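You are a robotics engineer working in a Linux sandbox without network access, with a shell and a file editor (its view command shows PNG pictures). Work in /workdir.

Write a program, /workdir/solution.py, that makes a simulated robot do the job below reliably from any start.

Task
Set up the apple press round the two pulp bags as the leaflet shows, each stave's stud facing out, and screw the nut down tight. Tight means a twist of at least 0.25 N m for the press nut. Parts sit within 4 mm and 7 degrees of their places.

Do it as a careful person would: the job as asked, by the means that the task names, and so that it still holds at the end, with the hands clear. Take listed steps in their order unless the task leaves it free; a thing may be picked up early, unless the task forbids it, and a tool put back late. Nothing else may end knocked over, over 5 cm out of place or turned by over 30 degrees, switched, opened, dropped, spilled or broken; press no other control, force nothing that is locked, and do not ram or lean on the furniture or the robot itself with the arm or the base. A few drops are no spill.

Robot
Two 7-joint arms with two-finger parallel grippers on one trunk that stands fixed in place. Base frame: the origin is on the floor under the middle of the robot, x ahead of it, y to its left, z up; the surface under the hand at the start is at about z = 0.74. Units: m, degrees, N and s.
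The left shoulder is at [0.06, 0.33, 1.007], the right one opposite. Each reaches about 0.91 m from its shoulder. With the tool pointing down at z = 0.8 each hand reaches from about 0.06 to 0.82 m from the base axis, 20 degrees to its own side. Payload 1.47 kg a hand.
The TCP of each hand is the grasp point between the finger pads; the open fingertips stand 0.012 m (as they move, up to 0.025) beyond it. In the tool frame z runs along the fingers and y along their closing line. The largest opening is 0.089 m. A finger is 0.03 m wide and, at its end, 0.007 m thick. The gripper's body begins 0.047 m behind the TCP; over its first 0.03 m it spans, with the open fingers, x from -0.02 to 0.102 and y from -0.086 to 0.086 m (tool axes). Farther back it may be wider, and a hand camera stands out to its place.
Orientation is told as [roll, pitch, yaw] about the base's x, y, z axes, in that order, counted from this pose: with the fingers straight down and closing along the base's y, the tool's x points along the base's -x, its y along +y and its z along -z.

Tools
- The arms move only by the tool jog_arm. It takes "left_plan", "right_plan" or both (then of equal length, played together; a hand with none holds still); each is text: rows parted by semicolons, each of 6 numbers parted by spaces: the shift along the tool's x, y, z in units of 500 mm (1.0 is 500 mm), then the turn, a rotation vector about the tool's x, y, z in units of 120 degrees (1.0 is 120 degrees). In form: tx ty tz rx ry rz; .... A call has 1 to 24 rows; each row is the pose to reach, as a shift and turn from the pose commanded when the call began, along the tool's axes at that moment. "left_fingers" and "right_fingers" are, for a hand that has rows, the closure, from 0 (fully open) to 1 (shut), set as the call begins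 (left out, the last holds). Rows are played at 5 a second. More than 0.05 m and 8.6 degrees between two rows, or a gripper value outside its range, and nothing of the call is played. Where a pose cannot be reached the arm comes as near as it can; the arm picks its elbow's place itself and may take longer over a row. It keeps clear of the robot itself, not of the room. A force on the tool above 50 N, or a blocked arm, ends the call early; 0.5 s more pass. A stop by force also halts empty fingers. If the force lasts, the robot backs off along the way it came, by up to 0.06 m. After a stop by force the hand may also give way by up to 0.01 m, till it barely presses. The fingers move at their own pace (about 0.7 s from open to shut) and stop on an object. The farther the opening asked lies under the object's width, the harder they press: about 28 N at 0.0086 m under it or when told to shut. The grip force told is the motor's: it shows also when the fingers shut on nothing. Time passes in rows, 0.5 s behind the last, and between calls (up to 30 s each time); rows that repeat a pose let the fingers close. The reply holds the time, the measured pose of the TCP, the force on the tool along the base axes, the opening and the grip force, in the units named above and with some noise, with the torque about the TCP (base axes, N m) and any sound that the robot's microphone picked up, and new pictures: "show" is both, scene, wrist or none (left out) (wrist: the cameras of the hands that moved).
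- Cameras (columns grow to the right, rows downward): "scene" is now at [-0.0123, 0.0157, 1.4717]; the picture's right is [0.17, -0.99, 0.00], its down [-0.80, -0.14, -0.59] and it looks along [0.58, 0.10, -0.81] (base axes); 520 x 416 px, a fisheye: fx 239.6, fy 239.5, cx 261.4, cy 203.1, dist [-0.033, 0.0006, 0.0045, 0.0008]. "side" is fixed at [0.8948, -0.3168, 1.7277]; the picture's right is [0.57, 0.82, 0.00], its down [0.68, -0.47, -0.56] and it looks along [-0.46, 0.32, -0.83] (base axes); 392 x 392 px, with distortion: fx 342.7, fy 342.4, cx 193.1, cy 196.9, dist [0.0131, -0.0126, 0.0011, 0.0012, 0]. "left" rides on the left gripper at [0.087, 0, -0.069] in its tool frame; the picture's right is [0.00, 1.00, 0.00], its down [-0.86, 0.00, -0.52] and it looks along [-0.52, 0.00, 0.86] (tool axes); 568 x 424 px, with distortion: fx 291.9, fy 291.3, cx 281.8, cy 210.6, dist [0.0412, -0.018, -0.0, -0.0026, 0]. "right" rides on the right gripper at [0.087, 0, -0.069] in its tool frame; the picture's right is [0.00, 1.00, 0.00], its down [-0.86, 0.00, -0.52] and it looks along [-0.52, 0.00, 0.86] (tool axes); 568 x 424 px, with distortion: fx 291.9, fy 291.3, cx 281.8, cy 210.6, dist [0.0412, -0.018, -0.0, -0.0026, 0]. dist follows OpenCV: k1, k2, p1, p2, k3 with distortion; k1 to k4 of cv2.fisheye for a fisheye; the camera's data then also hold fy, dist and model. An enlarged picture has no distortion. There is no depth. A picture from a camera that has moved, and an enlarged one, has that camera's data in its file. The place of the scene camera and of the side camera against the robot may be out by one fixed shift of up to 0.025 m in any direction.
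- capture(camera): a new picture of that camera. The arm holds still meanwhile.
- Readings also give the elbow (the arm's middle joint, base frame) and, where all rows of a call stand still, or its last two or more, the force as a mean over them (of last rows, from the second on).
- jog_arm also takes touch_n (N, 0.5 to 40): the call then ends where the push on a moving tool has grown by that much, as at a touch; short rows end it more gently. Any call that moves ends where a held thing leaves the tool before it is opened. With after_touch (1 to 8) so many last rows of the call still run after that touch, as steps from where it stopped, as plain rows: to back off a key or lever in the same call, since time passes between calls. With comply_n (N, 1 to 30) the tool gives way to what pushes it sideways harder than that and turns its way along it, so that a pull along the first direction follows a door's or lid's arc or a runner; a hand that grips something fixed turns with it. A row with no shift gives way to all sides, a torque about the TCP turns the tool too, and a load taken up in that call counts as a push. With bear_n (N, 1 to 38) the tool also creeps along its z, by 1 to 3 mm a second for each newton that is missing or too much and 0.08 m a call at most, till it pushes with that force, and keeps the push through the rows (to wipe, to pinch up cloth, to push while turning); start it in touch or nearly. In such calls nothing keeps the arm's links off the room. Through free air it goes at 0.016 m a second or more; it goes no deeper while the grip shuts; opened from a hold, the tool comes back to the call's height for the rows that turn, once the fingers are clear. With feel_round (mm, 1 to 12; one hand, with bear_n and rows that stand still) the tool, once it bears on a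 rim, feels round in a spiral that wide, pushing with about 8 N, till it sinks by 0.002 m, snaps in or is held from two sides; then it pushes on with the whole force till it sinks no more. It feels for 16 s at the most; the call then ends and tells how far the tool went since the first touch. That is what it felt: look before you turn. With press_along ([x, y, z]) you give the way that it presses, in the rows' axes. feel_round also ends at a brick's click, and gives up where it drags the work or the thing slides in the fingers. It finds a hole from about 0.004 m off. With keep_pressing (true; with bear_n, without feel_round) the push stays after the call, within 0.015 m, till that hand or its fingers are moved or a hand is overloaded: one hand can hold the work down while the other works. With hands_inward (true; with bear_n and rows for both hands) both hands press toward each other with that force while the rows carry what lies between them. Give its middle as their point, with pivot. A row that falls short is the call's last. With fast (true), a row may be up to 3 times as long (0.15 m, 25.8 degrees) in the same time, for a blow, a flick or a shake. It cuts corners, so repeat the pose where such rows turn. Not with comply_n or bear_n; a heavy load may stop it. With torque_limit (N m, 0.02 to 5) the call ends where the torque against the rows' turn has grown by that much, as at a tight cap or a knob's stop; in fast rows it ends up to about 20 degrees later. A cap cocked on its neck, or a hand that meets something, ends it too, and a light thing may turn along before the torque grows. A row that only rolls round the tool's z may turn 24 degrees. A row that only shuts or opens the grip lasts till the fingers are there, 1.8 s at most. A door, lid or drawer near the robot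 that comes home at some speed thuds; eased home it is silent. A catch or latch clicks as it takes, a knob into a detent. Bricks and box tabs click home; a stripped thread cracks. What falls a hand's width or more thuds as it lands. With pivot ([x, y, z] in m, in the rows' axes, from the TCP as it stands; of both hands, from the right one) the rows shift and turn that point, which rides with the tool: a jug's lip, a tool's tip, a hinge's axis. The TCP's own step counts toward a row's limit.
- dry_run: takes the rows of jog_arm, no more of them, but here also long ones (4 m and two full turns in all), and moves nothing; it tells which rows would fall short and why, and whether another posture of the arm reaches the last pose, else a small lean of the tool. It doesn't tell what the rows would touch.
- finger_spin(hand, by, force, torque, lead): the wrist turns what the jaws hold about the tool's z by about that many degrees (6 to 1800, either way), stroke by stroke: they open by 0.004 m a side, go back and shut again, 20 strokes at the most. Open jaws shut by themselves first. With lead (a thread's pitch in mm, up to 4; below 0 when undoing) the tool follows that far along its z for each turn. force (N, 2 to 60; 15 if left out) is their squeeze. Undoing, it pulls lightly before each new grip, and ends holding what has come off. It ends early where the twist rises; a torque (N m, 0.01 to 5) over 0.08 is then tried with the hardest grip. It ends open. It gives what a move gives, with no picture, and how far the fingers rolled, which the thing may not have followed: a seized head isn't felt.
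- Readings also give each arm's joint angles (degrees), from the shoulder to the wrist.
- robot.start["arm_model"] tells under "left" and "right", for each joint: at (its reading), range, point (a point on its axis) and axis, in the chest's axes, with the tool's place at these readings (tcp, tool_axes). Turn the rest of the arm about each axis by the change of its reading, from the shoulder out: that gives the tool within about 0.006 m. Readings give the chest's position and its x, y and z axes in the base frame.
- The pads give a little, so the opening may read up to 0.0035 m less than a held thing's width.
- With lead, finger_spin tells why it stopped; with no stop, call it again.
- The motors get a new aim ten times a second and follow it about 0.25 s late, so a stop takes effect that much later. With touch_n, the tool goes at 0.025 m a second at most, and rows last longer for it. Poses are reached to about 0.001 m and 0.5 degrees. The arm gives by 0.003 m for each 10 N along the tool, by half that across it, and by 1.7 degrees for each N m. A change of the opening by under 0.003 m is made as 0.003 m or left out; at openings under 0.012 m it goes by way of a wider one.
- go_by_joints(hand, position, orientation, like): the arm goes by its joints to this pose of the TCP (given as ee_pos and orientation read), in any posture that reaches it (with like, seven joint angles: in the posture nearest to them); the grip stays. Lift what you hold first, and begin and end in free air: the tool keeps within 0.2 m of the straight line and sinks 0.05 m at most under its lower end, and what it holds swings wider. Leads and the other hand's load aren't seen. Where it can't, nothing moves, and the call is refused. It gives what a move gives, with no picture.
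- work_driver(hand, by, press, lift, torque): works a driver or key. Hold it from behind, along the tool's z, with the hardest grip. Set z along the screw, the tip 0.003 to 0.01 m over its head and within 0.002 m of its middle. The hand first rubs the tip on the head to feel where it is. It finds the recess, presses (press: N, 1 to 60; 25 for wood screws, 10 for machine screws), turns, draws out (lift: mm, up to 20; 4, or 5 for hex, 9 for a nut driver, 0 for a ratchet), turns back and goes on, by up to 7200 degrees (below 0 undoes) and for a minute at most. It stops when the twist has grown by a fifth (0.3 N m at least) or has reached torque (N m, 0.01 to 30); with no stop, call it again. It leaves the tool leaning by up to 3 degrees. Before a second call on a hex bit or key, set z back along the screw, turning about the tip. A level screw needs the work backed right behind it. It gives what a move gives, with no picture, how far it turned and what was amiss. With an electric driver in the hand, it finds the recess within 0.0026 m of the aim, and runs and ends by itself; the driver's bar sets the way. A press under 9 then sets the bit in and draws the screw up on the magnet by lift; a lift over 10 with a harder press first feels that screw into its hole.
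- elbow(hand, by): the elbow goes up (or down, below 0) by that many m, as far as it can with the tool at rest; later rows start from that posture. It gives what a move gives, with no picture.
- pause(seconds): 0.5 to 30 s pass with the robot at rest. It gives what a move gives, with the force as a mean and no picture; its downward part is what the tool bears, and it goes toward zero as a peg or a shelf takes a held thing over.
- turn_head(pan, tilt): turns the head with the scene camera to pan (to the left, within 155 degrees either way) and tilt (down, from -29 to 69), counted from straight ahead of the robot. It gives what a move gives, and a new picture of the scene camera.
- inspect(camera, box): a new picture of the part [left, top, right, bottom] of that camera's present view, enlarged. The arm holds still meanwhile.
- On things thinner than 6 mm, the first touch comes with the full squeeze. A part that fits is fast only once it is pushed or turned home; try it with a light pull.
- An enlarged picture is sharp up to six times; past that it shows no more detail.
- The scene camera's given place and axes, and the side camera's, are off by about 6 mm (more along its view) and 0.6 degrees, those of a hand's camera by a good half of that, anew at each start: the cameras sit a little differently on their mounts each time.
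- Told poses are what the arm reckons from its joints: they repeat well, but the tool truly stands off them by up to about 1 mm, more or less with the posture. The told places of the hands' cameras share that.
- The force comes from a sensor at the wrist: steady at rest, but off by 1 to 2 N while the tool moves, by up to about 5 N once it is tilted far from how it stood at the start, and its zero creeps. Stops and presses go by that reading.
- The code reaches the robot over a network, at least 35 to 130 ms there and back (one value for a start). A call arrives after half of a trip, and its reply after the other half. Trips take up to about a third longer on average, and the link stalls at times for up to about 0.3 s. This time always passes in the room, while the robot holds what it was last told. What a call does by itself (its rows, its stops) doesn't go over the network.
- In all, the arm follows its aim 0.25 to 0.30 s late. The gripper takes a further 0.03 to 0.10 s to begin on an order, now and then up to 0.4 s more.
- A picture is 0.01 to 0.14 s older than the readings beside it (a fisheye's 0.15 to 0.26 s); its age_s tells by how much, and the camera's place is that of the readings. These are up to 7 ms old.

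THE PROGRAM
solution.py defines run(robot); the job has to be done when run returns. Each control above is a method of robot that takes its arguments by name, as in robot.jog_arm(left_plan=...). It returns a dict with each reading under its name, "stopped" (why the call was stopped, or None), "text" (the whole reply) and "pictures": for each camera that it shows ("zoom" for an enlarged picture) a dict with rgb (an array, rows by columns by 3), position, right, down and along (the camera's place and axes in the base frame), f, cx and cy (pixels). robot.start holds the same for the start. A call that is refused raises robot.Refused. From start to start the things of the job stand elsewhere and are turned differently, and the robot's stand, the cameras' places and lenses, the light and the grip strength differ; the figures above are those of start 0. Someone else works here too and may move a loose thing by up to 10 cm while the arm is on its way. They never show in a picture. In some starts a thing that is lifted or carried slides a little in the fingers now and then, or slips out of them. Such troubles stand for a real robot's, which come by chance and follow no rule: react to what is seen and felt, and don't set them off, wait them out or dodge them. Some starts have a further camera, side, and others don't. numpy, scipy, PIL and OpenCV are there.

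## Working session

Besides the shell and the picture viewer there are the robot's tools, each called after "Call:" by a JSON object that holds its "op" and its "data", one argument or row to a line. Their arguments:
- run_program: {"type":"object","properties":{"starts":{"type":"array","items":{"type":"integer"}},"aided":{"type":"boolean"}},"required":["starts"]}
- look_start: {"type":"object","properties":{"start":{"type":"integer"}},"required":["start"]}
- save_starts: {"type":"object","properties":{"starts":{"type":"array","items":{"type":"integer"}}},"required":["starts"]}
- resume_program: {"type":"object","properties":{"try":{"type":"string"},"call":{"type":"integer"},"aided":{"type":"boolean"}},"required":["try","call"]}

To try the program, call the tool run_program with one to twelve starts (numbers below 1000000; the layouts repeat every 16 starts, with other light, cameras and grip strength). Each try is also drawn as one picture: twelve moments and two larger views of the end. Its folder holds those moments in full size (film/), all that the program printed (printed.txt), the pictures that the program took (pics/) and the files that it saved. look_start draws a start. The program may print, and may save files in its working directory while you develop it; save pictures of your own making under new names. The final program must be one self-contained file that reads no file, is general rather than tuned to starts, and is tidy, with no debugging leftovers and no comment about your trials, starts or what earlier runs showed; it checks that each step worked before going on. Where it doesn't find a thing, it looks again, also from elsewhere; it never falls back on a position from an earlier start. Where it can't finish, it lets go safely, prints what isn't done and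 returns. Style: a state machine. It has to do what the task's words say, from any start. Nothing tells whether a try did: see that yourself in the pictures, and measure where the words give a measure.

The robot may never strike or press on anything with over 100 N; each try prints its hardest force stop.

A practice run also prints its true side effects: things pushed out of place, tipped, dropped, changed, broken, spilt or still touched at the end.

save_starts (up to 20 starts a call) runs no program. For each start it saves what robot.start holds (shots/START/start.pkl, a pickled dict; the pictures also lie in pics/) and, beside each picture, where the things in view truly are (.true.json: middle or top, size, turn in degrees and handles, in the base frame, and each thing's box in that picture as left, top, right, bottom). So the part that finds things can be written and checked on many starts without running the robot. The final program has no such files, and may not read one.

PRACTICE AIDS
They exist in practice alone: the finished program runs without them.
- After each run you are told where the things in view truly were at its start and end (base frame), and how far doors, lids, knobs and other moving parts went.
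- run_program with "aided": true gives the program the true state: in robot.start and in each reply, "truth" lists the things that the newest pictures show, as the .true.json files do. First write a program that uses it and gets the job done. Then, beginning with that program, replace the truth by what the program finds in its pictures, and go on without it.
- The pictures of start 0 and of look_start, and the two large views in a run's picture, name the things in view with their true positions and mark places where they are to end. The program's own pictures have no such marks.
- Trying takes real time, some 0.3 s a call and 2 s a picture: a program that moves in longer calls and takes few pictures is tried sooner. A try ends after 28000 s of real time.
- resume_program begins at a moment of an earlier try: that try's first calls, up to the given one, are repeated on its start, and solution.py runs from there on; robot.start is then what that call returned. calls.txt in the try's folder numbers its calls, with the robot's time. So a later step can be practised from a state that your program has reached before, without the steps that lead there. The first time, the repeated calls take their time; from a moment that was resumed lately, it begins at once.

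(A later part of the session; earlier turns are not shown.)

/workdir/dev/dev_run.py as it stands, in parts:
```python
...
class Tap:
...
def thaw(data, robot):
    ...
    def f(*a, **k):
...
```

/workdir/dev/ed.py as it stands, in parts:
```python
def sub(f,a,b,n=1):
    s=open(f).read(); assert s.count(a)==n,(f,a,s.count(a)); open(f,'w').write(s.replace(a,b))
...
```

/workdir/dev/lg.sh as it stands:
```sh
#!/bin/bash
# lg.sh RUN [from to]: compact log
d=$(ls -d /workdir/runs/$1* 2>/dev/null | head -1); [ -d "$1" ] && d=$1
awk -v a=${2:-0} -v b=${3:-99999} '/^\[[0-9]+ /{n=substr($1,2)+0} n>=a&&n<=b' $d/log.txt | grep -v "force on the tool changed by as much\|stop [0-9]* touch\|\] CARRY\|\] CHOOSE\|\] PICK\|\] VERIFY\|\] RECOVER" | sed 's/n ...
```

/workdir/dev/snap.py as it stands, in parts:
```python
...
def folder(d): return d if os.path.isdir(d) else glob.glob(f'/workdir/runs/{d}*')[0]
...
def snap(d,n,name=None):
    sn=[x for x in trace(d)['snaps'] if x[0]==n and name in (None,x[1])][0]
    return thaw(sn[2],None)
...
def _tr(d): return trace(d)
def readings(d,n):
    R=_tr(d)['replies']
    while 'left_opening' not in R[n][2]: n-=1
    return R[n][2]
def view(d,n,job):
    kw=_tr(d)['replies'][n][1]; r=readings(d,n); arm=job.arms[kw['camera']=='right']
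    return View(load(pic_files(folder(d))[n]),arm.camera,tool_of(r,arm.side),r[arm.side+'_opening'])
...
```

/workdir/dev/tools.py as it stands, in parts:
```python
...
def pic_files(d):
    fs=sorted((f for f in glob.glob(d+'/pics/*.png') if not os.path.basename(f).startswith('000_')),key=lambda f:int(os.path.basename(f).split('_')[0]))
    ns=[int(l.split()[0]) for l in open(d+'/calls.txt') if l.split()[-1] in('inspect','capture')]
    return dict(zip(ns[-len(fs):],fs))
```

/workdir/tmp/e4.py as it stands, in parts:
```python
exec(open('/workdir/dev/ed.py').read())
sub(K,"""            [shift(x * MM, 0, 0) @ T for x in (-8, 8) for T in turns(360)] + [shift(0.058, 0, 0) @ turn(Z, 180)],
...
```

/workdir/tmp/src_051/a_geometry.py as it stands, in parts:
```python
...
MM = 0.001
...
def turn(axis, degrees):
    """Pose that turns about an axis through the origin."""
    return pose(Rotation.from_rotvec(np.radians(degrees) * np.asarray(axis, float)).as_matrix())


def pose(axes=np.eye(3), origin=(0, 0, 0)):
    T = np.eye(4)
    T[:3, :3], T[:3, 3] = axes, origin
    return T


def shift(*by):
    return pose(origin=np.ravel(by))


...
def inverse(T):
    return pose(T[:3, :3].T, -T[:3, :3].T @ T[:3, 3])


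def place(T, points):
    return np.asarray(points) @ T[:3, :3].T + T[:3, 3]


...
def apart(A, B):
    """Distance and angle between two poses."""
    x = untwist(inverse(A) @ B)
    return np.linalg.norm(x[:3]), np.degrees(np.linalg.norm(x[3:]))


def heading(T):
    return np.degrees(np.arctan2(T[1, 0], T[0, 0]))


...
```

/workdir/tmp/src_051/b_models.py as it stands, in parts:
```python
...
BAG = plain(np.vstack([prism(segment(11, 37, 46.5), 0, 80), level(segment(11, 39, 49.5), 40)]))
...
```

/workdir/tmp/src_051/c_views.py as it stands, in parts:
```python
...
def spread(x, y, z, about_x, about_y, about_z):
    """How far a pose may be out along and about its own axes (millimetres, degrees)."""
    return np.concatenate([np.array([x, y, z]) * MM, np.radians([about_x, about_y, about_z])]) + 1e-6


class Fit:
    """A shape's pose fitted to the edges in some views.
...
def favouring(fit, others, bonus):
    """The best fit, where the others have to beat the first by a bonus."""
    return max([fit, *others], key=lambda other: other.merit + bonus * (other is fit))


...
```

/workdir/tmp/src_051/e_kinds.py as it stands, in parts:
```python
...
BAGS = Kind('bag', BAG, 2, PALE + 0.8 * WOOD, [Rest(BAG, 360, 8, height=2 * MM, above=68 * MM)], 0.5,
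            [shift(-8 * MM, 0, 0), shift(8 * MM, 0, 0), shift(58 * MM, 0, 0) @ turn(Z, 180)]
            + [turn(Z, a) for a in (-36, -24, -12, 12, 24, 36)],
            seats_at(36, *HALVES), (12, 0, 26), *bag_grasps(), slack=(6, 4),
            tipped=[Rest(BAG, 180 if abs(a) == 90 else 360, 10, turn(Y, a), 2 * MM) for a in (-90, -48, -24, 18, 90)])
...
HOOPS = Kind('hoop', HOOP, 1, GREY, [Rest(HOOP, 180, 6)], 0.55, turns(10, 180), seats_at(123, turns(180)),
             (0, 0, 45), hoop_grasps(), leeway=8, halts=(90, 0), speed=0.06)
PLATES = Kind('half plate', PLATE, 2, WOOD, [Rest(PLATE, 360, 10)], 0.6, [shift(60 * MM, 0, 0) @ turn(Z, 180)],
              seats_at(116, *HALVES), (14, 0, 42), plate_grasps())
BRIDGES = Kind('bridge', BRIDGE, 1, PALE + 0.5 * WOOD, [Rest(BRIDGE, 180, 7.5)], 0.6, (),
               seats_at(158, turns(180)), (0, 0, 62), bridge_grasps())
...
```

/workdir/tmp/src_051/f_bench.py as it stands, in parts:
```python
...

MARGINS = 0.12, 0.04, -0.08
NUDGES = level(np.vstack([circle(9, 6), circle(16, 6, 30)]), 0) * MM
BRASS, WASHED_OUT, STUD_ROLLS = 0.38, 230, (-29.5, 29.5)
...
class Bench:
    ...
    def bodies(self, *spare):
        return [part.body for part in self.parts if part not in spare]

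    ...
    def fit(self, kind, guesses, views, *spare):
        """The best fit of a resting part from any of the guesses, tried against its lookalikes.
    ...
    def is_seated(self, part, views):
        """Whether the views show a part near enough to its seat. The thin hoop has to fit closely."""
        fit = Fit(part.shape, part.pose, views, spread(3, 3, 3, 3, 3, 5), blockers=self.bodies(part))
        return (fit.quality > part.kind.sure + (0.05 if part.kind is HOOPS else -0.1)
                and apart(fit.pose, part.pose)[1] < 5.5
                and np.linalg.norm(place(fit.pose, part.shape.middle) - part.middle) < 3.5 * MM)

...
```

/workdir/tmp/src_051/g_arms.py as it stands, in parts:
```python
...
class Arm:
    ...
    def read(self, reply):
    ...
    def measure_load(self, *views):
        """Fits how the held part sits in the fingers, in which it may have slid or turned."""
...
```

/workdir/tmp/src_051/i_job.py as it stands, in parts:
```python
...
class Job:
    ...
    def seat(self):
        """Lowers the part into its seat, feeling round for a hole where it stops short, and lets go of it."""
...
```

View /workdir/tmp/a.png

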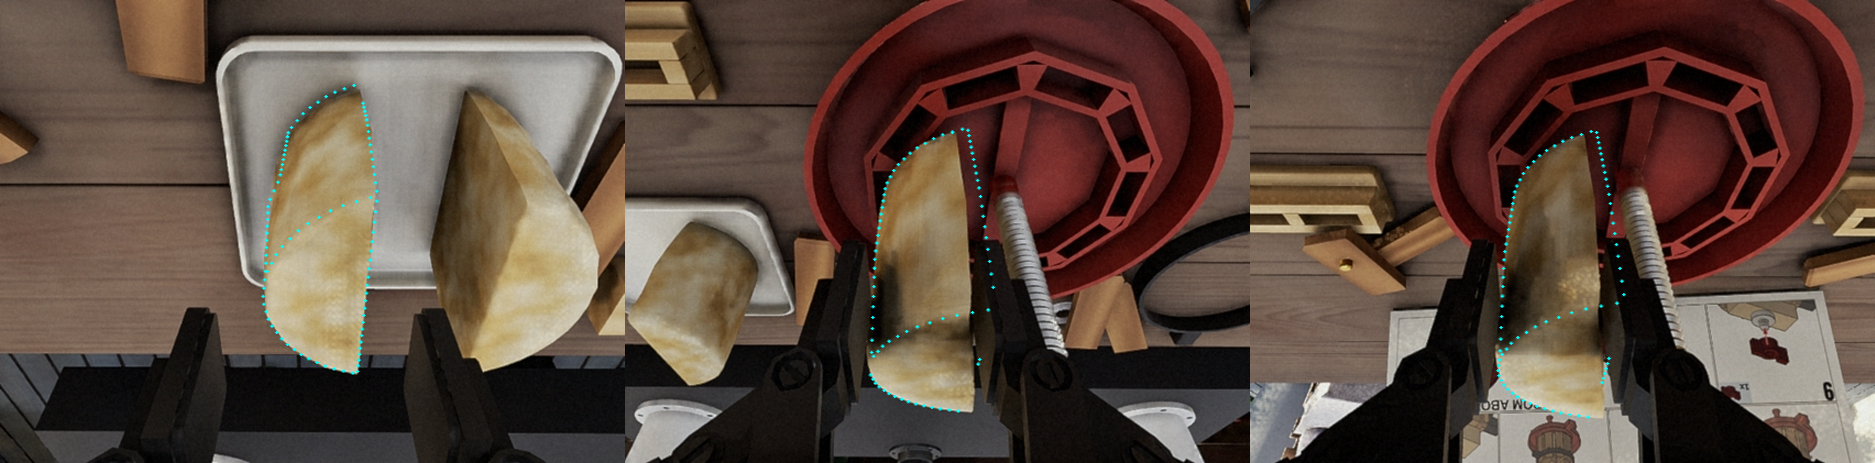

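```bash
cd /workdir; grep -n "ASKEW\|^SLIDES\|TWISTS" src/*.py; cat dev/loads.py | head -50; cat dev/dev_run.py | head -120
```

```text
src/g_arms.py:9:SLIDES = np.array([0, 5, 10]) * MM
src/g_arms.py:10:TWISTS = [shift(0, 0, 15 * MM) @ turn(Y, a) @ shift(0, 0, -15 * MM)
src/g_arms.py:12:ASKEW = [shift(x * MM, 0, z * MM) @ turn(Z, a) for x in (0, -5, 5) for z in (0, -6, 6) for a in (0, 14, -14, 28, -28)]
src/g_arms.py:475:            slid = [shift(by * way) @ self.tool @ T @ self.hold for way in ways for by in SLIDES for T in TWISTS]
src/g_arms.py:478:            fit = favouring(fit, fitted([fit.pose @ change for change in ASKEW], spread(4, 4, 4, 8, 8, 8)), 0.1)
"""loads.py RUN...: redo measure_load on the recorded pictures of held staves; print where the result differs from the log"""
exec(open('/workdir/dev/snap.py').read())
import sys,time
def note(*a): pass
for run in sys.argv[1:]:
    T=_tr(run); sn=T['snaps']; pics=pic_files(folder(run)); n_all=0
    for (n0,name,data),(n1,_,_) in zip(sn,sn[1:]):
        if name not in ('hand_over','inspect'): continue
        ns=[n for n in pics if n0<n<=n1]
        if not ns: continue
        n=ns[0]; job=thaw(data,None); arm=job.holder; v=view(run,n,job)
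        for a in job.arms: a.read(readings(run,n))
        part=arm.held; before=part.pose; t0=time.time(); n_all+=1
        try: fit=arm.measure_load(v); q=fit.quality
        except Setback: q=-1
        d=mm(inverse(before)@part.pose)
        tr=[x for x in T['replies'][n][2].get('truth') or [] if x['name']=='stave']
        e=min((place(inverse(part.pose),np.array(x['centre']))*1000 for x in tr),key=np.linalg.norm).round(1) if tr else ''
        if q<0.7 or abs(d[5])>5 or np.linalg.norm(d[:3])>5 or (len(e) and np.linalg.norm(abs(e)-[2.6,0,0])>3): print(run,n,name,'open',round(arm.opening*1000,1),'q',round(q,2),d,'err',e,round(time.time()-t0,1),flush=True)
    print(run,n_all)


# ---- development harness (not part of the final program)
import base64, io, pickle, time, traceback, zlib
np.set_printoptions(precision=2, suppress=True, linewidth=220)
RESUME = None
STOP_AFTER = None
LOG = []


class Tap:
    def __init__(self, robot, n=0):
        self.robot, self.n, self.t, self.replies = robot, n, robot.start['t'], {}
        self.start, self.Refused = robot.start, robot.Refused

    def __getattr__(self, name):
        def call(**kw):
            try:
                r = getattr(self.robot, name)(**kw)
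            except self.Refused as e:
                note('   REFUSED', name, e); self.replies.setdefault(('refused', self.n), []).append((name, str(e), kw)); raise
            self.n += 1; self.t = r.get('t', self.t)
            self.replies[self.n] = (name, kw, {k: v for k, v in r.items() if k != 'pictures'}, list(r.get('pictures') or {}))
            if r.get('stopped'): note('   stop', self.n, r['stopped'][:150])
            if 'sound' in r.get('text', '') or 'heard' in r.get('text', ''): note('   SOUND', self.n, [l for l in r['text'].splitlines() if 'sound' in l or 'heard' in l])
            return r
        return call


def note(*a):
    line = ' '.join(str(round(float(x), 3)) if isinstance(x, (float, np.floating)) else str(x) for x in a)
    LOG.append(line)
    with open('log.txt', 'a') as f: f.write(line + '\n')


def mm(T):
    x = untwist(T); return np.r_[x[:3] * 1000, np.degrees(x[3:])].round(1)


def _truth(arm):
    t = arm.robot.replies[arm.robot.n][2].get('truth') or []
    h = [x for x in t if 'hoop' in x['name']]; s = [x for x in t if x['name'] == 'stave']
    if not h or len(s) < 10: return ''
    c = np.array([x['centre'] for x in s])[:, :2] * 1000; m = c.mean(0)
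    o = np.argsort(np.degrees(np.arctan2(*(c - m).T[::-1])) % 360)
    return f"{(np.array(h[0]['centre']) * 1000).round()} {h[0]['tilt']} {''.join(str(s[i]['tilt']) for i in o)} r {np.linalg.norm(c - m, axis=1).mean():.2f}"


def _statics():
    out = {}
    for k in KINDS:
        out[id(k)] = ('kind', k.name); out[id(k.shape)] = ('shape', k.name)
        for i, g in enumerate(k.grasps): out[id(g)] = ('grasp', k.name, i)
    return out


def freeze(job):
    st = _statics()
    class P(pickle.Pickler):
        def persistent_id(self, o):
            if o is job.arms[0].robot: return ('robot',)
            if isinstance(o, type) and globals().get(o.__name__) is o: return ('class', o.__name__)
            return st.get(id(o))
    f = io.BytesIO(); P(f).dump(job); return zlib.compress(f.getvalue())


def thaw(data, robot):
    kinds = {k.name: k for k in KINDS}
    class U(pickle.Unpickler):
        def persistent_load(self, p):
            if p[0] == 'robot': return robot
            if p[0] == 'class': return globals()[p[1]]
            k = kinds[p[1]]
            return k if p[0] == 'kind' else k.shape if p[0] == 'shape' else k.grasps[min(p[2], len(k.grasps) - 1)]
    job = U(io.BytesIO(zlib.decompress(data))).load()
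    job.__dict__.setdefault('truings', 3); job.bench.__dict__.setdefault('dropped', np.eye(4))
    for a in job.arms:
        a.chain.shoulders = a.chain.points[1] * [[1, 1, 1], [1, -1, 1]]
        a.__dict__.setdefault('failed', []); a.__dict__.setdefault('aside', shift(0, a.sign * 0.15, 0) @ a.home)
        if 'table_tone' in a.camera.__dict__:
            t = a.camera.__dict__.pop('table_tone')
            a.camera.bench_colour = None if t is None else np.float32(np.exp(t[2] - (t[0] - t[1]) / 3 + np.array([t[0], 0, -t[1]])) - 6)
    for a in job.arms:
        if 'force' in a.__dict__: a.wrench = np.append(a.force, a.moment); job.idle = np.r_[0, 0, 0, 0, 0, job.idle_twist]
    return job


def tell_plan(p):
    if p is None: return ''
    s = f'{type(p).__name__} {p.arm.side[0]} {p.part.kind.name} at {(p.part.middle*1000).round().astype(int)} tip {(place(inverse(p.part.pose), p.tool[:3,3])*1000).round().astype(int) if type(p).__name__ in ("Pick","Drag") else (p.tool[:3,3]*1000).round().astype(int)} z {p.tool[:3,2]}'
    for k in ('opening', 'seat', 'by'):
        if hasattr(p, k): s += f' {k} {np.round(getattr(p, k), 3) if getattr(p, k) is not None else None}'
    if hasattr(p, 'way'): s += f' way {len(p.way)}'
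    return s


SNAPS, FITS = [], []


def _wrap_state(name):
    inner = getattr(Job, name)
    def state(self):
        tap = self.arms[0].robot
        SNAPS.append((tap.n, name, freeze(self)))
        note(f'[{tap.n} t={tap.t:.0f} cpu={time.process_time():.0f}]', name.upper(), tell_plan(self.plan) if name in ('look', 'hand_over', 'line_up') else '')
        if STOP_AFTER and STOP_AFTER(self, name): return State.DONE
        try:
            return inner(self)
        except Setback as e:
            note('   SETBACK', e); raise
    setattr(Job, name, state)


for _s in State:
    if _s is not State.DONE: _wrap_state(_s.name.lower())


def _wrap(owner, name, tell):
    inner = owner[name] if isinstance(owner, dict) else getattr(owner, name)
    def f(*a, **k):
```

```bash
cd /workdir; cat > tmp/bagq.py <<'E'
exec(open('dev/snap.py').read())
import sys,time,multiprocessing as mp
def note(*a): pass
def about(bag,a): return shift(BAG.middle)@turn(Z,a)@shift(-np.array(BAG.middle))
def one(run):
    out=[]
    try: T=_tr(run)
    except Exception as e: return out
    sn=T['snaps']; pics=pic_files(folder(run))
    for (n0,name,data),(n1,name1,data1) in zip(sn,sn[1:]):
        if name not in ('line_up','verify'): continue
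        job=thaw(data,None)
        if job.plan is None or job.plan.part.kind is not BAGS: continue
        ns=[n for n in pics if n0<n<=n1]
        if not ns: continue
        n=ns[0]; v=view(run,n,job); part=job.plan.part; b=job.bench
        if name=='verify':
            fs=[Fit(BAG,part.pose@about(part,a),[v],spread(3,3,3,3,3,5),blockers=b.bodies(part)) for a in (0,-7,7)]
            s=' | '.join(f'{f.quality:.2f} {apart(f.pose,part.pose)[1]:4.1f} {heading(inverse(part.pose)@f.pose):5.1f} {np.linalg.norm(place(f.pose,BAG.middle)-part.middle)/MM:3.1f}' for f in fs)
            out.append(f'{os.path.basename(run)[:14]} {n} V {s}')
        else:
            arm=job.holder
            for a in job.arms: a.read(readings(run,n))
            before=part.pose
            try: fit=arm.measure_load(v)
            except Setback: out.append(f'{run} {n} L setback'); continue
            bl=b.bodies(part)
            fs=[Fit(BAG,fit.pose@about(part,a),[v],spread(3,3,3,5,5,5),blockers=bl,play=.15) for a in (0,-7,7)]
            s=' | '.join(f'{f.quality:.2f} {apart(f.pose,fit.pose)[1]:4.1f} {heading(inverse(fit.pose)@f.pose):5.1f} {np.linalg.norm(place(f.pose,BAG.middle)-part.middle)/MM:3.1f}' for f in fs)
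            out.append(f'{os.path.basename(run)[:14]} {n} L w {arm.opening/MM:.1f} q {fit.quality:.2f} : {s}')
    return out
runs=sorted(sum((glob.glob(f'runs/{p}*') for p in sys.argv[1:]),[]))
with mp.Pool(4) as p:
    for o in p.imap(one,runs):
        for l in o: print(l)
E
nproc; time python3 tmp/bagq.py 051 052 053 > tmp/bagq.out; grep " V " tmp/bagq.out | awk '{print}' | cut -c10- | head -70
```

```text
2
500 59 V 0.59  1.8   0.4 2.3 | 0.41  3.8  -3.7 1.9 | 0.37  7.8   7.7 0.5
500 76 V 0.60  1.1  -0.4 1.1 | 0.32  8.3  -8.2 1.5 | 0.34  6.6   6.4 3.3
501 59 V 0.58  1.0   0.5 1.5 | 0.43  2.4  -1.8 1.8 | 0.37  7.7   7.7 1.5
501 74 V 0.57  1.1  -0.5 1.2 | 0.55  0.8  -0.7 4.2 | 0.27  5.9   5.9 1.5
502 60 V 0.61  1.2   0.4 1.5 | 0.44  3.8  -3.7 1.2 | 0.40  7.2   7.1 1.1
502 76 V 0.62  1.4  -0.6 1.9 | 0.35  6.7  -6.6 1.2 | 0.36  6.3   6.3 1.7
503 60 V 0.65  0.9  -0.1 2.1 | 0.30  6.0  -6.0 0.5 | 0.35  6.8   6.8 0.5
503 78 V 0.60  1.4  -0.6 1.6 | 0.32  8.3  -8.3 1.4 | 0.20  5.9   5.9 0.8
504 60 V 0.59  1.7   0.9 2.2 | 0.31  4.9  -4.9 1.1 | 0.35  7.3   7.3 0.4
504 74 V 0.61  1.0   0.6 1.4 | 0.59  1.1   0.3 2.5 | 0.66  1.8   0.8 1.4
505 60 V 0.62  1.4   0.5 1.7 | 0.41  4.3  -4.0 2.1 | 0.39  6.3   6.2 1.0
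505 74 V 0.63  1.1   0.5 1.7 | 0.61  0.9   0.2 2.7 | 0.69  2.0   0.7 1.1
506 61 V 0.59  1.7   0.3 1.7 | 0.44  4.0  -4.0 1.7 | 0.39  8.1   8.1 1.4
506 76 V 0.63  2.2  -2.1 1.6 | 0.47  5.0  -4.9 2.1 | 0.43  4.9   4.8 1.5
507 59 V 0.61  0.9   0.1 1.3 | 0.39  4.0  -3.7 1.4 | 0.36  6.4   6.4 0.8
507 76 V 0.61  1.1  -0.5 1.4 | 0.35  6.5  -6.5 1.0 | 0.33  5.2   5.1 1.5
508 59 V 0.62  1.0   0.3 1.1 | 0.38  3.6  -3.4 1.3 | 0.36  8.5   8.5 1.8
508 76 V 0.59  1.3  -0.7 1.7 | 0.33  6.7  -6.6 1.1 | 0.39  8.3   8.1 2.3
509 59 V 0.60  1.5   1.2 1.7 | 0.44  3.6  -3.4 1.8 | 0.48  2.0   1.5 3.8
509 95 V 0.50  0.7  -0.3 1.2 | 0.33  5.8  -5.7 1.4 | 0.28  5.9   5.9 1.5
510 59 V 0.62  1.4   0.9 2.0 | 0.31  6.3  -6.3 0.8 | 0.40  7.9   7.8 1.0
510 77 V 0.61  1.7  -0.9 1.7 | 0.54  1.3  -1.0 4.4 | 0.27  5.3   5.3 1.2
511 59 V 0.71  0.6  -0.6 1.1 | 0.73  2.2  -0.9 1.7 | 0.69  1.4  -0.3 2.0
511 73 V 0.67  1.0   0.8 1.6 | 0.61  1.9   0.3 1.8 | 0.70  1.8   1.0 2.1
512 60 V 0.58  1.1   0.4 1.7 | 0.42  4.1  -3.9 1.3 | 0.34  6.6   6.6 0.5
512 76 V 0.64  0.5  -0.3 1.8 | 0.34  8.7  -8.6 1.9 | 0.39  5.9   5.7 3.3
513 60 V 0.68  0.6  -0.5 1.4 | 0.72  2.2  -0.8 2.1 | 0.63  1.6  -0.2 1.8
513 74 V 0.64  0.7   0.5 1.4 | 0.57  0.8   0.2 3.1 | 0.64  1.9   0.7 1.7
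514 59 V 0.59  1.4   0.7 1.5 | 0.35  4.3  -4.3 1.5 | 0.36  7.4   7.4 1.0
514 76 V 0.63  1.8  -1.0 1.2 | 0.34  5.8  -5.8 1.6 | 0.27  7.2   6.9 2.1
515 61 V 0.58  1.3   0.7 1.4 | 0.37  3.3  -3.0 1.0 | 0.58  1.3   0.9 4.4
515 74 V 0.65  0.2  -0.1 1.3 | 0.57  0.7  -0.4 2.8 | 0.67  1.7   0.2 1.8
516 59 V 0.60  1.6   0.7 2.1 | 0.33  6.3  -6.3 0.8 | 0.36  7.9   7.9 0.3
516 76 V 0.61  1.5  -0.9 1.8 | 0.56  1.0  -1.0 3.9 | 0.29  6.5   6.5 1.5
517 61 V 0.63  1.4   0.5 2.2 | 0.32  5.4  -5.4 1.2 | 0.39  7.7   7.7 0.8
517 76 V 0.65  0.4  -0.2 2.1 | 0.38  9.5  -9.5 1.9 | 0.34  7.0   6.9 1.2
518 60 V 0.58  1.6   0.8 1.9 | 0.30  5.7  -5.7 1.3 | 0.37  7.4   7.4 0.5
518 77 V 0.63  0.7  -0.3 2.0 | 0.35  8.2  -8.1 1.2 | 0.34  7.1   6.9 2.6
519 60 V 0.57  1.4   0.7 2.2 | 0.29  6.0  -6.0 0.9 | 0.36  7.6   7.6 0.5
519 78 V 0.54  1.2  -0.6 2.0 | 0.57  1.5  -0.9 5.1 | 0.38  2.7   2.6 1.5
520 60 V 0.57  1.2   0.3 1.6 | 0.43  3.2  -3.0 1.2 | 0.36  6.7   6.7 0.7
520 74 V 0.69  3.1   3.1 2.0 | 0.17  5.8  -5.8 0.9 | 0.71  3.7   3.4 1.7
521 60 V 0.62  1.4   1.1 1.2 | 0.32  3.9  -3.5 1.2 | 0.58  1.6   1.4 3.1
521 74 V 0.66  0.5   0.4 1.3 | 0.60  1.9  -0.1 1.2 | 0.69  1.9   0.7 2.2
522 61 V 0.59  1.4   0.3 1.5 | 0.35  3.4  -3.2 1.4 | 0.37  7.2   7.2 1.1
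522 76 V 0.67  1.6  -0.7 1.3 | 0.40  7.2  -7.2 1.3 | 0.31  6.0   5.8 2.2
523 59 V 0.62  1.5  -0.2 1.7 | 0.26  6.1  -6.1 0.8 | 0.38  8.5   8.5 1.4
523 76 V 0.56  1.3  -0.8 2.2 | 0.35  6.4  -6.3 1.2 | 0.34  8.0   7.9 2.2
600 210 V 0.49  1.1   0.1 2.3 | 0.37  5.0  -4.7 2.0 | 0.61  6.8   6.8 0.8
600 224 V 0.61  0.7  -0.3 0.9 | 0.34  5.9  -5.8 0.7 | 0.31  5.3   5.2 0.6
601 226 V 0.59  1.3   0.7 1.7 | 0.32  4.7  -4.6 1.3 | 0.35  8.2   8.2 0.5
601 240 V 0.67  0.5  -0.4 1.8 | 0.63  1.6  -0.6 1.6 | 0.68  1.8  -0.2 2.1
602 245 V 0.62  0.8   0.6 1.8 | 0.37  5.0  -5.0 1.1 | 0.36  7.9   7.9 0.9
602 260 V 0.61  2.2  -2.0 2.6 | 0.42  7.5  -7.4 1.3 | 0.44  6.5   6.4 0.5
603 208 V 0.65  1.4   0.6 1.2 | 0.50  1.2  -0.7 1.9 | 0.35  7.1   7.0 1.4
603 226 V 0.51  1.1  -0.5 2.0 | 0.50  1.4  -1.1 4.7 | 0.31  6.8   6.5 1.8
604 227 V 0.61  1.4   1.2 1.2 | 0.36  5.5  -5.4 0.6 | 0.34  6.8   6.8 0.6
604 244 V 0.61  1.5  -0.8 1.5 | 0.37  5.9  -5.8 1.6 | 0.33  6.7   6.7 1.3
605 211 V 0.60  1.1   0.8 1.6 | 0.32  7.0  -6.9 1.1 | 0.35  7.1   7.0 0.4
605 228 V 0.60  1.1  -0.5 1.4 | 0.54  1.2  -0.7 3.8 | 0.30  5.2   5.1 1.1
606 220 V 0.61  1.2   0.6 1.4 | 0.40  2.0  -1.2 1.2 | 0.37  7.1   7.0 1.4
606 237 V 0.47  1.4  -0.9 2.2 | 0.35  5.7  -5.7 2.1 | 0.24  6.8   6.8 1.1
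607 203 V 0.72  0.5  -0.1 1.6 | 0.55  1.0  -0.5 2.5 | 0.65  1.5   0.1 1.8
607 231 V 0.67  1.3   0.1 2.7 | 0.34  4.5  -4.4 1.2 | 0.36  3.5   3.4 1.5
real	0m12.249s
user	0m22.932s
sys	0m0.361s
```

```bash
cd /workdir; grep " L " tmp/bagq.out | cut -c10- | awk '{best=$9; if($14>best)best=$14; if($19>best)best=$19; if (best-$7>0.03 || $5<36.8) print}'; echo; grep " L " tmp/bagq.out | cut -c10- | head -12;  grep " L " tmp/bagq.out | awk '{print $5}' | sort | uniq -c
```

```text
500 54 L w 36.7 q 0.66 : 0.66  0.5  -0.4 0.5 | 0.59  6.5  -6.4 2.2 | 0.43  9.3   9.3 2.7
501 54 L w 37.2 q 0.59 : 0.62  0.5  -0.1 0.4 | 0.49  6.1  -5.8 1.8 | 0.38  6.9   6.9 1.0
506 56 L w 37.3 q 0.62 : 0.66  0.7  -0.2 0.6 | 0.53  6.5  -6.2 2.2 | 0.37  9.5   9.5 2.5
506 71 L w 36.3 q 0.65 : 0.69  0.7  -0.5 0.3 | 0.50  8.2  -8.0 2.5 | 0.59  8.4   8.3 3.1
507 54 L w 37.3 q 0.63 : 0.67  0.6   0.1 0.5 | 0.57  8.1  -7.9 2.9 | 0.44  8.3   8.3 1.9
508 54 L w 37.3 q 0.62 : 0.66  1.0  -0.9 0.9 | 0.50  7.2  -7.2 2.3 | 0.38  9.2   9.2 2.9
509 54 L w 36.7 q 0.64 : 0.66  0.3   0.3 0.1 | 0.59  6.0  -5.7 1.2 | 0.42  6.5   6.5 0.9
511 68 L w 37.7 q 0.57 : 0.61  1.2  -0.1 0.7 | 0.56  1.8   0.6 3.5 | 0.49  8.6   8.4 2.7
516 54 L w 36.7 q 0.65 : 0.67  0.5  -0.4 0.4 | 0.54  5.2  -4.9 1.3 | 0.40  9.4   9.4 3.0
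520 69 L w 36.8 q 0.58 : 0.68  2.0   2.0 0.9 | 0.61  2.9   1.1 2.2 | 0.73  3.7   2.6 1.7
521 55 L w 37.1 q 0.62 : 0.65  0.5   0.2 0.6 | 0.55  7.0  -6.9 1.9 | 0.41  7.9   7.9 1.3
522 56 L w 37.2 q 0.61 : 0.66  0.8  -0.6 0.7 | 0.58  5.9  -5.6 1.5 | 0.41  8.9   8.9 2.3
523 54 L w 37.2 q 0.66 : 0.70  0.7  -0.6 0.6 | 0.53  6.4  -6.3 2.1 | 0.43  9.2   9.2 2.4
600 195 L w 36.0 q 0.66 : 0.66  0.2   0.0 0.4 | 0.60  6.0  -5.9 1.4 | 0.68  7.1   6.9 2.2
600 205 L w 36.0 q 0.60 : 0.63  2.0   2.0 1.7 | 0.55  5.5  -5.5 1.3 | 0.58  6.7   6.6 1.2
600 219 L w 37.2 q 0.62 : 0.66  0.8   0.7 0.7 | 0.44  6.3  -6.2 1.4 | 0.60  5.4   5.3 1.6
604 221 L w 37.2 q 0.63 : 0.66  0.9   0.3 0.5 | 0.56  4.7  -4.5 0.5 | 0.42  7.2   7.1 0.8
604 239 L w 37.2 q 0.64 : 0.68  0.7   0.4 0.5 | 0.43  8.3  -8.1 1.1 | 0.56  7.3   7.0 2.3

500 54 L w 36.7 q 0.66 : 0.66  0.5  -0.4 0.5 | 0.59  6.5  -6.4 2.2 | 0.43  9.3   9.3 2.7
500 71 L w 37.4 q 0.61 : 0.61  0.3   0.1 0.3 | 0.37  8.8  -8.8 2.1 | 0.54  6.6   6.2 2.2
501 54 L w 37.2 q 0.59 : 0.62  0.5  -0.1 0.4 | 0.49  6.1  -5.8 1.8 | 0.38  6.9   6.9 1.0
501 69 L w 37.2 q 0.71 : 0.71  0.5   0.0 0.3 | 0.46  9.2  -9.1 4.0 | 0.57  8.2   8.2 3.2
502 55 L w 37.2 q 0.62 : 0.63  1.3  -0.3 0.5 | 0.58  7.2  -6.9 2.5 | 0.44  7.1   7.0 0.7
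502 71 L w 36.8 q 0.72 : 0.71  0.3   0.2 0.3 | 0.46  7.6  -7.6 2.5 | 0.63  6.4   6.4 1.8
503 55 L w 37.1 q 0.66 : 0.67  0.7  -0.6 0.7 | 0.58  5.6  -5.5 1.5 | 0.40  9.7   9.7 3.0
503 73 L w 37.6 q 0.64 : 0.64  0.7   0.4 0.2 | 0.39 10.7 -10.7 4.6 | 0.53  6.6   6.4 2.2
504 55 L w 37.2 q 0.66 : 0.66  0.4  -0.4 0.3 | 0.59  4.8  -4.7 1.2 | 0.44  9.9   9.9 3.0
504 69 L w 37.6 q 0.63 : 0.64  0.2   0.2 0.1 | 0.60  0.3   0.1 4.4 | 0.50 10.0   9.9 4.1
505 55 L w 37.2 q 0.65 : 0.64  0.5  -0.0 0.2 | 0.56  6.2  -6.0 1.8 | 0.43  6.9   6.8 0.6
505 69 L w 37.7 q 0.63 : 0.64  0.6   0.5 0.2 | 0.60  0.3   0.2 3.7 | 0.52  7.0   6.6 2.1
      2 36.0
      1 36.3
      3 36.7
      2 36.8
      2 36.9
      8 37.1
     23 37.2
      6 37.3
      1 37.4
      2 37.5
      7 37.6
      6 37.7
      2 37.8
```

```bash
cd /workdir; cat dev/ed.py | head -30; cat > tmp/e.py <<'E'
exec(open('dev/ed.py').read())
sub(B,'''        """Whether the views show a part near enough to its seat. The thin hoop has to fit closely."""
        fit = Fit(part.shape, part.pose, views, spread(3, 3, 3, 3, 3, 5), blockers=self.bodies(part))
        return (fit.quality > part.kind.sure + (0.05 if part.kind is HOOPS else -0.1)
                and apart(fit.pose, part.pose)[1] < 5.5
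''','''        """Whether the views show a part near enough to its seat, and not askew. The thin hoop has to fit closely."""
        middle = shift(part.shape.middle)
        fits = [Fit(part.shape, part.pose @ middle @ turn(Z, angle) @ inverse(middle), views, spread(3, 3, 3, 3, 3, 5),
                    blockers=self.bodies(part)) for angle in (0, *part.kind.skews)]
        fit = favouring(fits[0], [fit for fit in fits if apart(fit.pose, part.pose)[1] > SQUARE], 0.05)
        return (fit.quality > part.kind.sure + (0.05 if part.kind is HOOPS else -0.1)
                and apart(fit.pose, part.pose)[1] < SQUARE
''')
sub(B,'MARGINS = 0.12, 0.04, -0.08\n','MARGINS, SQUARE = (0.12, 0.04, -0.08), 5.5\n')
E
python3 tmp/e.py; sed -i 's/for angle in (0, \*part.kind.skews)\]/for angle in (0, -8, 8)]/' src/f_bench.py; python3 dev/build.py; cat > tmp/vq.py <<'E'
exec(open('dev/snap.py').read())
import sys,time,multiprocessing as mp
def note(*a): pass
def one(run):
    out=[]
    try: T=_tr(run)
    except Exception as e: return out
    sn=T['snaps']; pics=pic_files(folder(run))
    for (n0,name,data),(n1,name1,data1) in zip(sn,sn[1:]):
        if name!='verify': continue
        job=thaw(data,None)
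        ns=[n for n in pics if n0<n<=n1]
        if not ns: continue
        part=job.plan.part; b=job.bench; views=[view(run,n,job) for n in ns]
        middle=shift(part.shape.middle)
        fs=[Fit(part.shape,part.pose@middle@turn(Z,a)@inverse(middle),views,spread(3,3,3,3,3,5),blockers=b.bodies(part)) for a in (0,-8,8)]
        lead=max([f.quality-fs[0].quality for f in fs[1:] if apart(f.pose,part.pose)[1]>5.5],default=-1)
        out.append((part.kind.name,os.path.basename(run)[:12],ns,round(float(lead),3),round(float(fs[0].quality),2),name1))
    return out
runs=sorted(sum((glob.glob(f'runs/{p}*') for p in sys.argv[1:]),[]))
with mp.Pool(2) as p: R=sum(p.map(one,runs),[])
for k in sorted({r[0] for r in R}):
    rs=sorted([r for r in R if r[0]==k],key=lambda r:-r[3]); print(k,len(rs))
    for r in rs[:5]: print('   ',r)
E
time python3 tmp/vq.py 050 051 052 053
```

```text
def sub(f,a,b,n=1):
    s=open(f).read(); assert s.count(a)==n,(f,a,s.count(a)); open(f,'w').write(s.replace(a,b))
def between(f,a,b,new):
    s=open(f).read(); i=s.index(a); j=s.index(b,i); open(f,'w').write(s[:i]+new+s[j:])
GEO,MOD,VIEW,SEARCH,K,B,A,P,J=['/workdir/src/'+n+'.py' for n in 'a_geometry b_models c_views d_search e_kinds f_bench g_arms h_plans i_job'.split()]
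D,M='/workdir/dev/dev_run.py','/workdir/dev/mock.py'
2684 lines
bag 64
    ('bag', '053_start600', [210], 0.132, 0.49, 'choose')
    ('bag', '053_start606', [237], -0.108, 0.47, 'choose')
    ('bag', '051_start509', [95], -0.173, 0.5, 'choose')
    ('bag', '051_start505', [74], -0.177, 0.63, 'choose')
    ('bag', '051_start504', [60], -0.178, 0.59, 'choose')
bridge 32
    ('bridge', '052_start517', [500], -0.596, 0.88, 'choose')
    ('bridge', '051_start500', [475], -1.0, 0.92, 'choose')
    ('bridge', '051_start501', [543], -1.0, 0.83, 'choose')
    ('bridge', '051_start502', [570], -1.0, 0.92, 'choose')
    ('bridge', '051_start503', [481], -1.0, 0.92, 'choose')
half plate 64
    ('half plate', '051_start511', [513], -0.202, 0.73, 'choose')
    ('half plate', '053_start602', [687], -0.244, 0.72, 'choose')
    ('half plate', '053_start602', [703], -0.251, 0.74, 'choose')
    ('half plate', '053_start607', [695], -0.28, 0.67, 'choose')
    ('half plate', '053_start600', [620], -0.322, 0.77, 'choose')
hoop 32
    ('hoop', '051_start506', [406], -0.068, 0.72, 'choose')
    ('hoop', '051_start507', [400], -0.085, 0.82, 'choose')
    ('hoop', '052_start522', [392], -0.085, 0.82, 'choose')
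    ('hoop', '051_start511', [466], -0.086, 0.77, 'choose')
    ('hoop', '052_start517', [439], -0.088, 0.87, 'choose')
stave 321
    ('stave', '052_start515', [356], 0.015, 0.56, 'choose')
    ('stave', '051_start506', [128], 0.014, 0.54, 'choose')
    ('stave', '052_start516', [395], 0.01, 0.58, 'choose')
    ('stave', '052_start512', [348], -0.028, 0.59, 'choose')
    ('stave', '051_start509', [212], -0.057, 0.68, 'choose')
washer 32
    ('washer', '052_start521', [518], 0.056, 0.73, 'choose')
    ('washer', '053_start606', [731], 0.033, 0.77, 'choose')
    ('washer', '053_start602', [756], 0.03, 0.76, 'choose')
    ('washer', '053_start603', [694], 0.03, 0.72, 'choose')
    ('washer', '051_start505', [553], 0.029, 0.74, 'choose')
real	0m10.307s
user	0m18.177s
sys	0m0.579s
```

```bash
cd /workdir; cat > tmp/e.py <<'E'
exec(open('dev/ed.py').read())
sub(B,'''        middle = shift(part.shape.middle)
''','''        middle, skews = shift(part.shape.middle), (-8, 8) if part.kind in (BAGS, PLATES, BRIDGES) else ()
''')
sub(B,'for angle in (0, -8, 8)]','for angle in (0, *skews)]')
E
python3 tmp/e.py; grep -n "def is_seated" -A12 src/f_bench.py; cat dev/build.py; sed -n 120,200p dev/dev_run.py; python3 dev/build.py resume=053_start600:209:verify
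```

```text
214:    def is_seated(self, part, views):
215-        """Whether the views show a part near enough to its seat, and not askew. The thin hoop has to fit closely."""
216-        middle, skews = shift(part.shape.middle), (-8, 8) if part.kind in (BAGS, PLATES, BRIDGES) else ()
217-        fits = [Fit(part.shape, part.pose @ middle @ turn(Z, angle) @ inverse(middle), views, spread(3, 3, 3, 3, 3, 5),
218-                    blockers=self.bodies(part)) for angle in (0, *skews)]
219-        fit = favouring(fits[0], [fit for fit in fits if apart(fit.pose, part.pose)[1] > SQUARE], 0.05)
220-        return (fit.quality > part.kind.sure + (0.05 if part.kind is HOOPS else -0.1)
221-                and apart(fit.pose, part.pose)[1] < SQUARE
222-                and np.linalg.norm(place(fit.pose, part.shape.middle) - part.middle) < 3.5 * MM)
223-
224-    def lean(self, stave, views):
225-        """How far the top of a seated stave stands out beyond its place; None if the views show it to be gone."""
226-        foot = shift(0, 0, -STAVE_HALF)
"""build.py [final] [exp.py] [resume=RUN:CALL[:state]]: joins src parts into solution.py"""
import sys,glob,pickle,base64
parts=sorted(glob.glob('/workdir/src/[a-y]_*.py'))
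parts+=['/workdir/src/z_run.py'] if 'final' in sys.argv else ['/workdir/dev/dev_run.py']+[a for a in sys.argv[1:] if a.endswith('.py')]
s=''.join(open(f).read() for f in parts)
for a in sys.argv[1:]:
    if a.startswith('resume='):
        run,n,*name=a[7:].split(':')
        snaps=pickle.load(open(glob.glob(f'/workdir/runs/{run}*/trace.pkl')[0],'rb'))['snaps']
        snap=[x for x in snaps if x[0]==int(n)]
        snap=([x for x in snap if name and x[1]==name[0]] or snap)[0]
        snap=(snap[0],name[0] if name else snap[1],snap[2]); print('resume at',snap[:2])
        s=s.replace('RESUME = None','RESUME = %r'%base64.b85encode(pickle.dumps(snap)))
compile(s,'solution.py','exec')
open('/workdir/solution.py','w').write(s); print(len(s.splitlines()),'lines')
    def f(*a, **k):
        first = len(FITS); before = tell(*a) if tell else None
        try:
            r = inner(*a, **k)
        except Setback:
            r = 'setback'; raise
        finally:
            best = max(FITS[first:], key=lambda f: f.merit, default=None)
            if before: before(locals().get('r'), best)
            del FITS[first:]
        return r
    owner.__setitem__(name, f) if isinstance(owner, dict) else setattr(owner, name, f)


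_fit_init = Fit.__init__
def _fit(self, *a, **k):
    _fit_init(self, *a, **k); FITS.append(self)
Fit.__init__ = _fit


def _moved(label, part):
    T = part.pose
    return lambda r, f: note('  ', label, part.kind.name, r if isinstance(r, (bool, np.bool_, str)) else '', *(('q', f.quality, 'c', f.cover, 'n', f.count, mm(inverse(T) @ f.pose)) if f else ()))


def _parts(b):
    def tell(r, f):
        note('   found', ' '.join(f'{k.name[:5]}:{len(b.of(k))}' for k in KINDS), 'MISSING ' + ','.join(k.name for k in KINDS if b.missing(k)) if any(map(b.missing, KINDS)) else '')
    return tell


_wrap(Arm, 'nudge', lambda a, g: lambda r, f: note('   nudge', (a.held.pose[:3, 3] * 1000) if a.held else '', round(heading(a.tool)), a.wrench))
_wrap(Bench, 'lean', lambda b, *a: lambda r, f: (r is None or abs(r) > 0.002) and note('   lean', r and r * 1000))
_wrap(Bench, 'fit_on_spindle', lambda b, *a: lambda r, f: note('   nut height', (r.pose[2, 3] - TABLE) * 1000, r.quality))
_wrap(Job, 'tighten', lambda j: lambda r, f, a=j.holder: note('   twist', (a.wrench - j.idle)[5]))
_wrap(Bench, 'refit', lambda b, p, v, m: _moved('refit', p) if len(v) == 1 else (lambda r, f, m=_moved('refit', p): r or m(r, f)))
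_wrap(Bench, 'press_as_shown', lambda b, *a: _moved('press', b.press))
_wrap(Bench, 'is_seated', lambda b, p, *a: _moved('seated', p))
_wrap(Bench, 'survey', lambda b, *a: _parts(b))
_wrap(Arm, 'measure_load', lambda a, *v: _moved('load', a.held))
_wrap(Arm, 'grip', lambda a, p, w: lambda r, f: note('   grip', a.opening * 1000, a.wrench[:3], a.other.wrench[:3]))
_wrap(Arm, 'feel', lambda a, g, *k: lambda r, f: note('   feel', r, mm(inverse(g) @ a.tool), a.wrench))
_wrap(Arm, 'ease_in', lambda a, w, o: lambda r, f: note('   ease', mm(inverse(w[-1]) @ a.tool), a.wrench[:3]))
_wrap(globals(), 'calibrate', lambda p, v: lambda r, f: note('   calibrate', r[1], r[0][:3, 3] * 1000, heading(r[0]), *[mm(inverse(c.told) @ c.mount) for c in dict.fromkeys(w.camera for w in v)]))
_wrap(globals(), 'find_stud', lambda s, v, b: (lambda r, f, T=s.pose: note('   stud', s.stud_seen, 'flip', round(apart(T, s.pose)[1]), np.array([np.median(stud_marks(s.pose @ t, v, b) or np.nan) for t in STAVE_TWINS]))) if len(v) == 1 else None)


def run(robot):
    if RESUME:
        n, name, data = pickle.loads(base64.b85decode(RESUME))
        tap = Tap(robot, n); job = thaw(data, tap); state = State[name.upper()]
    else:
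        tap = Tap(robot); job = Job(tap); state = State.FIND_PRESS
    try:
        job.run(state)
    except Exception:
        note(traceback.format_exc()); print(traceback.format_exc()[-1200:])
    finally:
        note('END', tap.n, tap.t, time.process_time())
        SNAPS.append((tap.n, 'finish', freeze(job)))
        pickle.dump(dict(snaps=SNAPS, replies=tap.replies), open('trace.pkl', 'wb'))
    return job
resume at (209, 'verify')
2684 lines
```

Call:
{"op": "resume_program", "data": {
  "try": "053_start600",
  "call": 209
}}

```text
start 600: the program ran to its end; ended at 2007 s after 720 calls; force stops 0; side effects: none; picture: runs/054_start600/film.png
truly, at the start (base frame, m): pulp bag middle [0.42, 0.226, 0.784], turned 90.0 degrees; half plate middle [0.465, 0.405, 0.761], turned 131.0 degrees; pulp bag middle [0.42, 0.144, 0.784], turned -90.0 degrees; half plate middle [0.426, -0.529, 0.761], turned 175.0 degrees; stave middle [0.618, 0.376, 0.746], turned 67.0 degrees; stave middle [0.361, 0.373, 0.746], turned 33.0 degrees; stave middle [0.336, 0.243, 0.751], turned 17.0 degrees; stave middle [0.394, 0.082, 0.746], turned -100.0 degrees; stave middle [0.361, 0.295, 0.751], turned 45.0 degrees; stave middle [0.617, -0.447, 0.764], turned -104.0 degrees; stave middle [0.555, -0.523, 0.746], turned 8.0 degrees; stave middle [0.641, -0.207, 0.746], turned 36.0 degrees; stave middle [0.443, -0.386, 0.748], turned 63.0 degrees; stave middle [0.724, -0.416, 0.746], turned 142.0 degrees; press hoop middle [0.401, -0.264, 0.748], turned 3.0 degrees; bridge block middle [0.345, 0.01, 0.752], turned -90.0 degrees
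truly, at the end (base frame, m): pulp bag middle [0.533, -0.081, 0.816], turned -90.0 degrees; half plate middle [0.465, 0.405, 0.761], turned 131.0 degrees; pulp bag middle [0.456, 0.072, 0.767], turned 153.0 degrees; half plate middle [0.426, -0.529, 0.761], turned 175.0 degrees; stave middle [0.651, 0.37, 0.746], turned -113.0 degrees; stave middle [0.591, 0.437, 0.746], turned -62.0 degrees; stave middle [0.527, 0.276, 0.756], turned 80.0 degrees; stave middle [0.394, 0.082, 0.746], turned -100.0 degrees; stave middle [0.656, 0.18, 0.746], turned 20.0 degrees; stave middle [0.363, -0.157, 0.753], turned -85.0 degrees; stave middle [0.344, -0.193, 0.747], turned -63.0 degrees; stave middle [0.64, -0.207, 0.748], turned 35.0 degrees; stave middle [0.651, -0.233, 0.768], turned 95.0 degrees; stave middle [0.402, -0.524, 0.775], turned 106.0 degrees; press hoop middle [0.401, -0.264, 0.748], turned 3.0 degrees; bridge block middle [0.345, 0.01, 0.752], turned -90.0 degrees
VERIFY: the bag does not sit right
PICK: the bag left the right hand
CHOOSE: no bag is in sight
CHOOSE: no bag is in sight
CHOOSE: no bag is in sight
CHOOSE: no bag is in sight
CHOOSE: no bag is in sight
CHOOSE: no bag is in sight
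CHOOSE: no bag is in sight
CHOOSE: no bag is in sight
CHOOSE: no bag is in sight
CHOOSE: no bag is in sight
CHOOSE: no bag is in sight
CHOOSE: no bag is in sight
CHOOSE: no bag is in sight
CHOOSE: no bag is in sight
CHOOSE: no bag is in sight
CHOOSE: no bag is in sight
CHOOSE: no bag is in sight
CHOOSE: no bag is in sight
Not done: 1 x bag not set, 5 x stave not set, 5 x stave not set, 1 x hoop not set, 2 x half plate not set, 1 x bridge not set, 1 x washer not set, 1 x nut not set, nut not tight.
```

```bash
cd /workdir; W=200 bash dev/lg.sh 054_start600 209 300 | head -80; python3 - <<'E'
exec(open('dev/snap.py').read())
print(sorted(pic_files(folder('054_start600')))[:60])
E
```

```text
 seated bag False q 0.592 n 85.0 [0.7 -3.7 1.3 -0.9 0.5 6.8]
 seated bag False q 0.539 n 232.0 [1.3 -1.9 -0.8 -0.8 0.2 6.9]
 SETBACK the bag does not sit right
[217 t=462,1] SURVEY 
 refit stave False q 0.737 c 0.975 n 345.0 [0.1 0.4 0.5 0.1 -0.1 0. ]
 found press:1 leafl:1 rack:2 bag:2 tray:1 bridg:1 hoop:1 washe:1 nut:1 half :2 stave:10 
[225 t=473,11] LOOK Pick r bag at [538 -82 815] tip [30 -30 80] z [0.19 0.04 -0.98] o0.05 way 2
 refit bag True q 0.636 c 0.942 n 53.0 [0.2 2.9 0.1 -0. -0. 0.1]
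 ease [-1. -0. 0.5 0.1 -0. -0.2] [0.2 -0.6 0. ]
 grip 37.5 [0.1 -0.3 0.1] [0.8 -1. -0.4]
[233 t=500,11] LINE_UP Placing r bag at [541 -82 1025] tip [504 -80 855] z [0.17 0. -0.98] o0.048 seat 1
 load bag q 0.71 n 53.0 [0.2 -8.8 -0.6 -6.2 0.5 1. ]
 press press base q 0.959 n 420.0 [-0. -0.6 0. 0. 0. -0. ]
[236 t=504,12] SEAT 
 feel True [2.1 -0.1 -7.9 -0.1 0.2 0.2] [-0.2 -0.4 -0.1 0.04 0.08 0. ]
 seated bag True q 0.708 n 53.0 [1. -3. 0.8 -2. 0.3 0.4]
[241 t=512,14] LOOK Pick r bag at [421 143 783] tip [30 28 80] z [-0.17 0. -0.98] o0.05 way 2
 refit bag True q 0.593 c 0.959 n 86.0 [-0.2 -0.5 -0.1 -0. 0.1 0.4]
 ease [0.2 -0.2 0.3 -0.1 -0.1 -0.1] [0. -0.4 0.2]
 grip 37.2 [-0.2 -0.5 0.6] [1. -1. -0.3]
 stop 247 stopped in row 6 (right hand): the held thing left the tool; the commanded pose is now the measured one
 SETBACK the bag left the right hand
[248 t=527,14] SURVEY 
 refit half plate False q 0.718 c 0.985 n 629.0 [-0.2 -0.1 -0. 0. 0.1 -0.2]
 refit stave False q 0.59 c 0.754 n 320.0 [-0.3 0.4 -0.1 0.4 0.7 0.7]
 found press:1 leafl:1 rack:2 bag:1 tray:1 bridg:1 hoop:1 washe:1 nut:1 half :2 stave:10 MISSING bag
 SETBACK no bag is in sight
[258 t=571,48] SURVEY 
 refit stave False q 0.515 c 0.71 n 625.0 [0.2 0.3 -0.1 -0. -0.2 -1. ]
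 found press:1 leafl:1 rack:2 bag:1 tray:1 bridg:1 hoop:1 washe:1 nut:1 half :2 stave:9 MISSING bag,stave
 SETBACK no bag is in sight
[299 t=659,110] SURVEY 
 refit stave False q 0.683 c 0.999 n 511.0 [0.1 0. 0.3 0. 0.1 0.5]
 found press:1 leafl:1 rack:2 bag:1 tray:1 bridg:1 hoop:1 washe:1 nut:1 half :2 stave:9 MISSING bag,stave
[210, 213, 216, 221, 223, 225, 228, 236, 241, 244, 253, 255, 257, 260, 262, 265, 267, 269, 271, 273, 275, 277, 281, 283, 286, 288, 290, 292, 294, 296, 298, 301, 303, 306, 308, 310, 312, 314, 316, 318, 320, 322, 325, 327, 329, 331, 333, 335, 337, 340, 342, 345, 347, 349, 351, 353, 355, 357, 360, 362]
```

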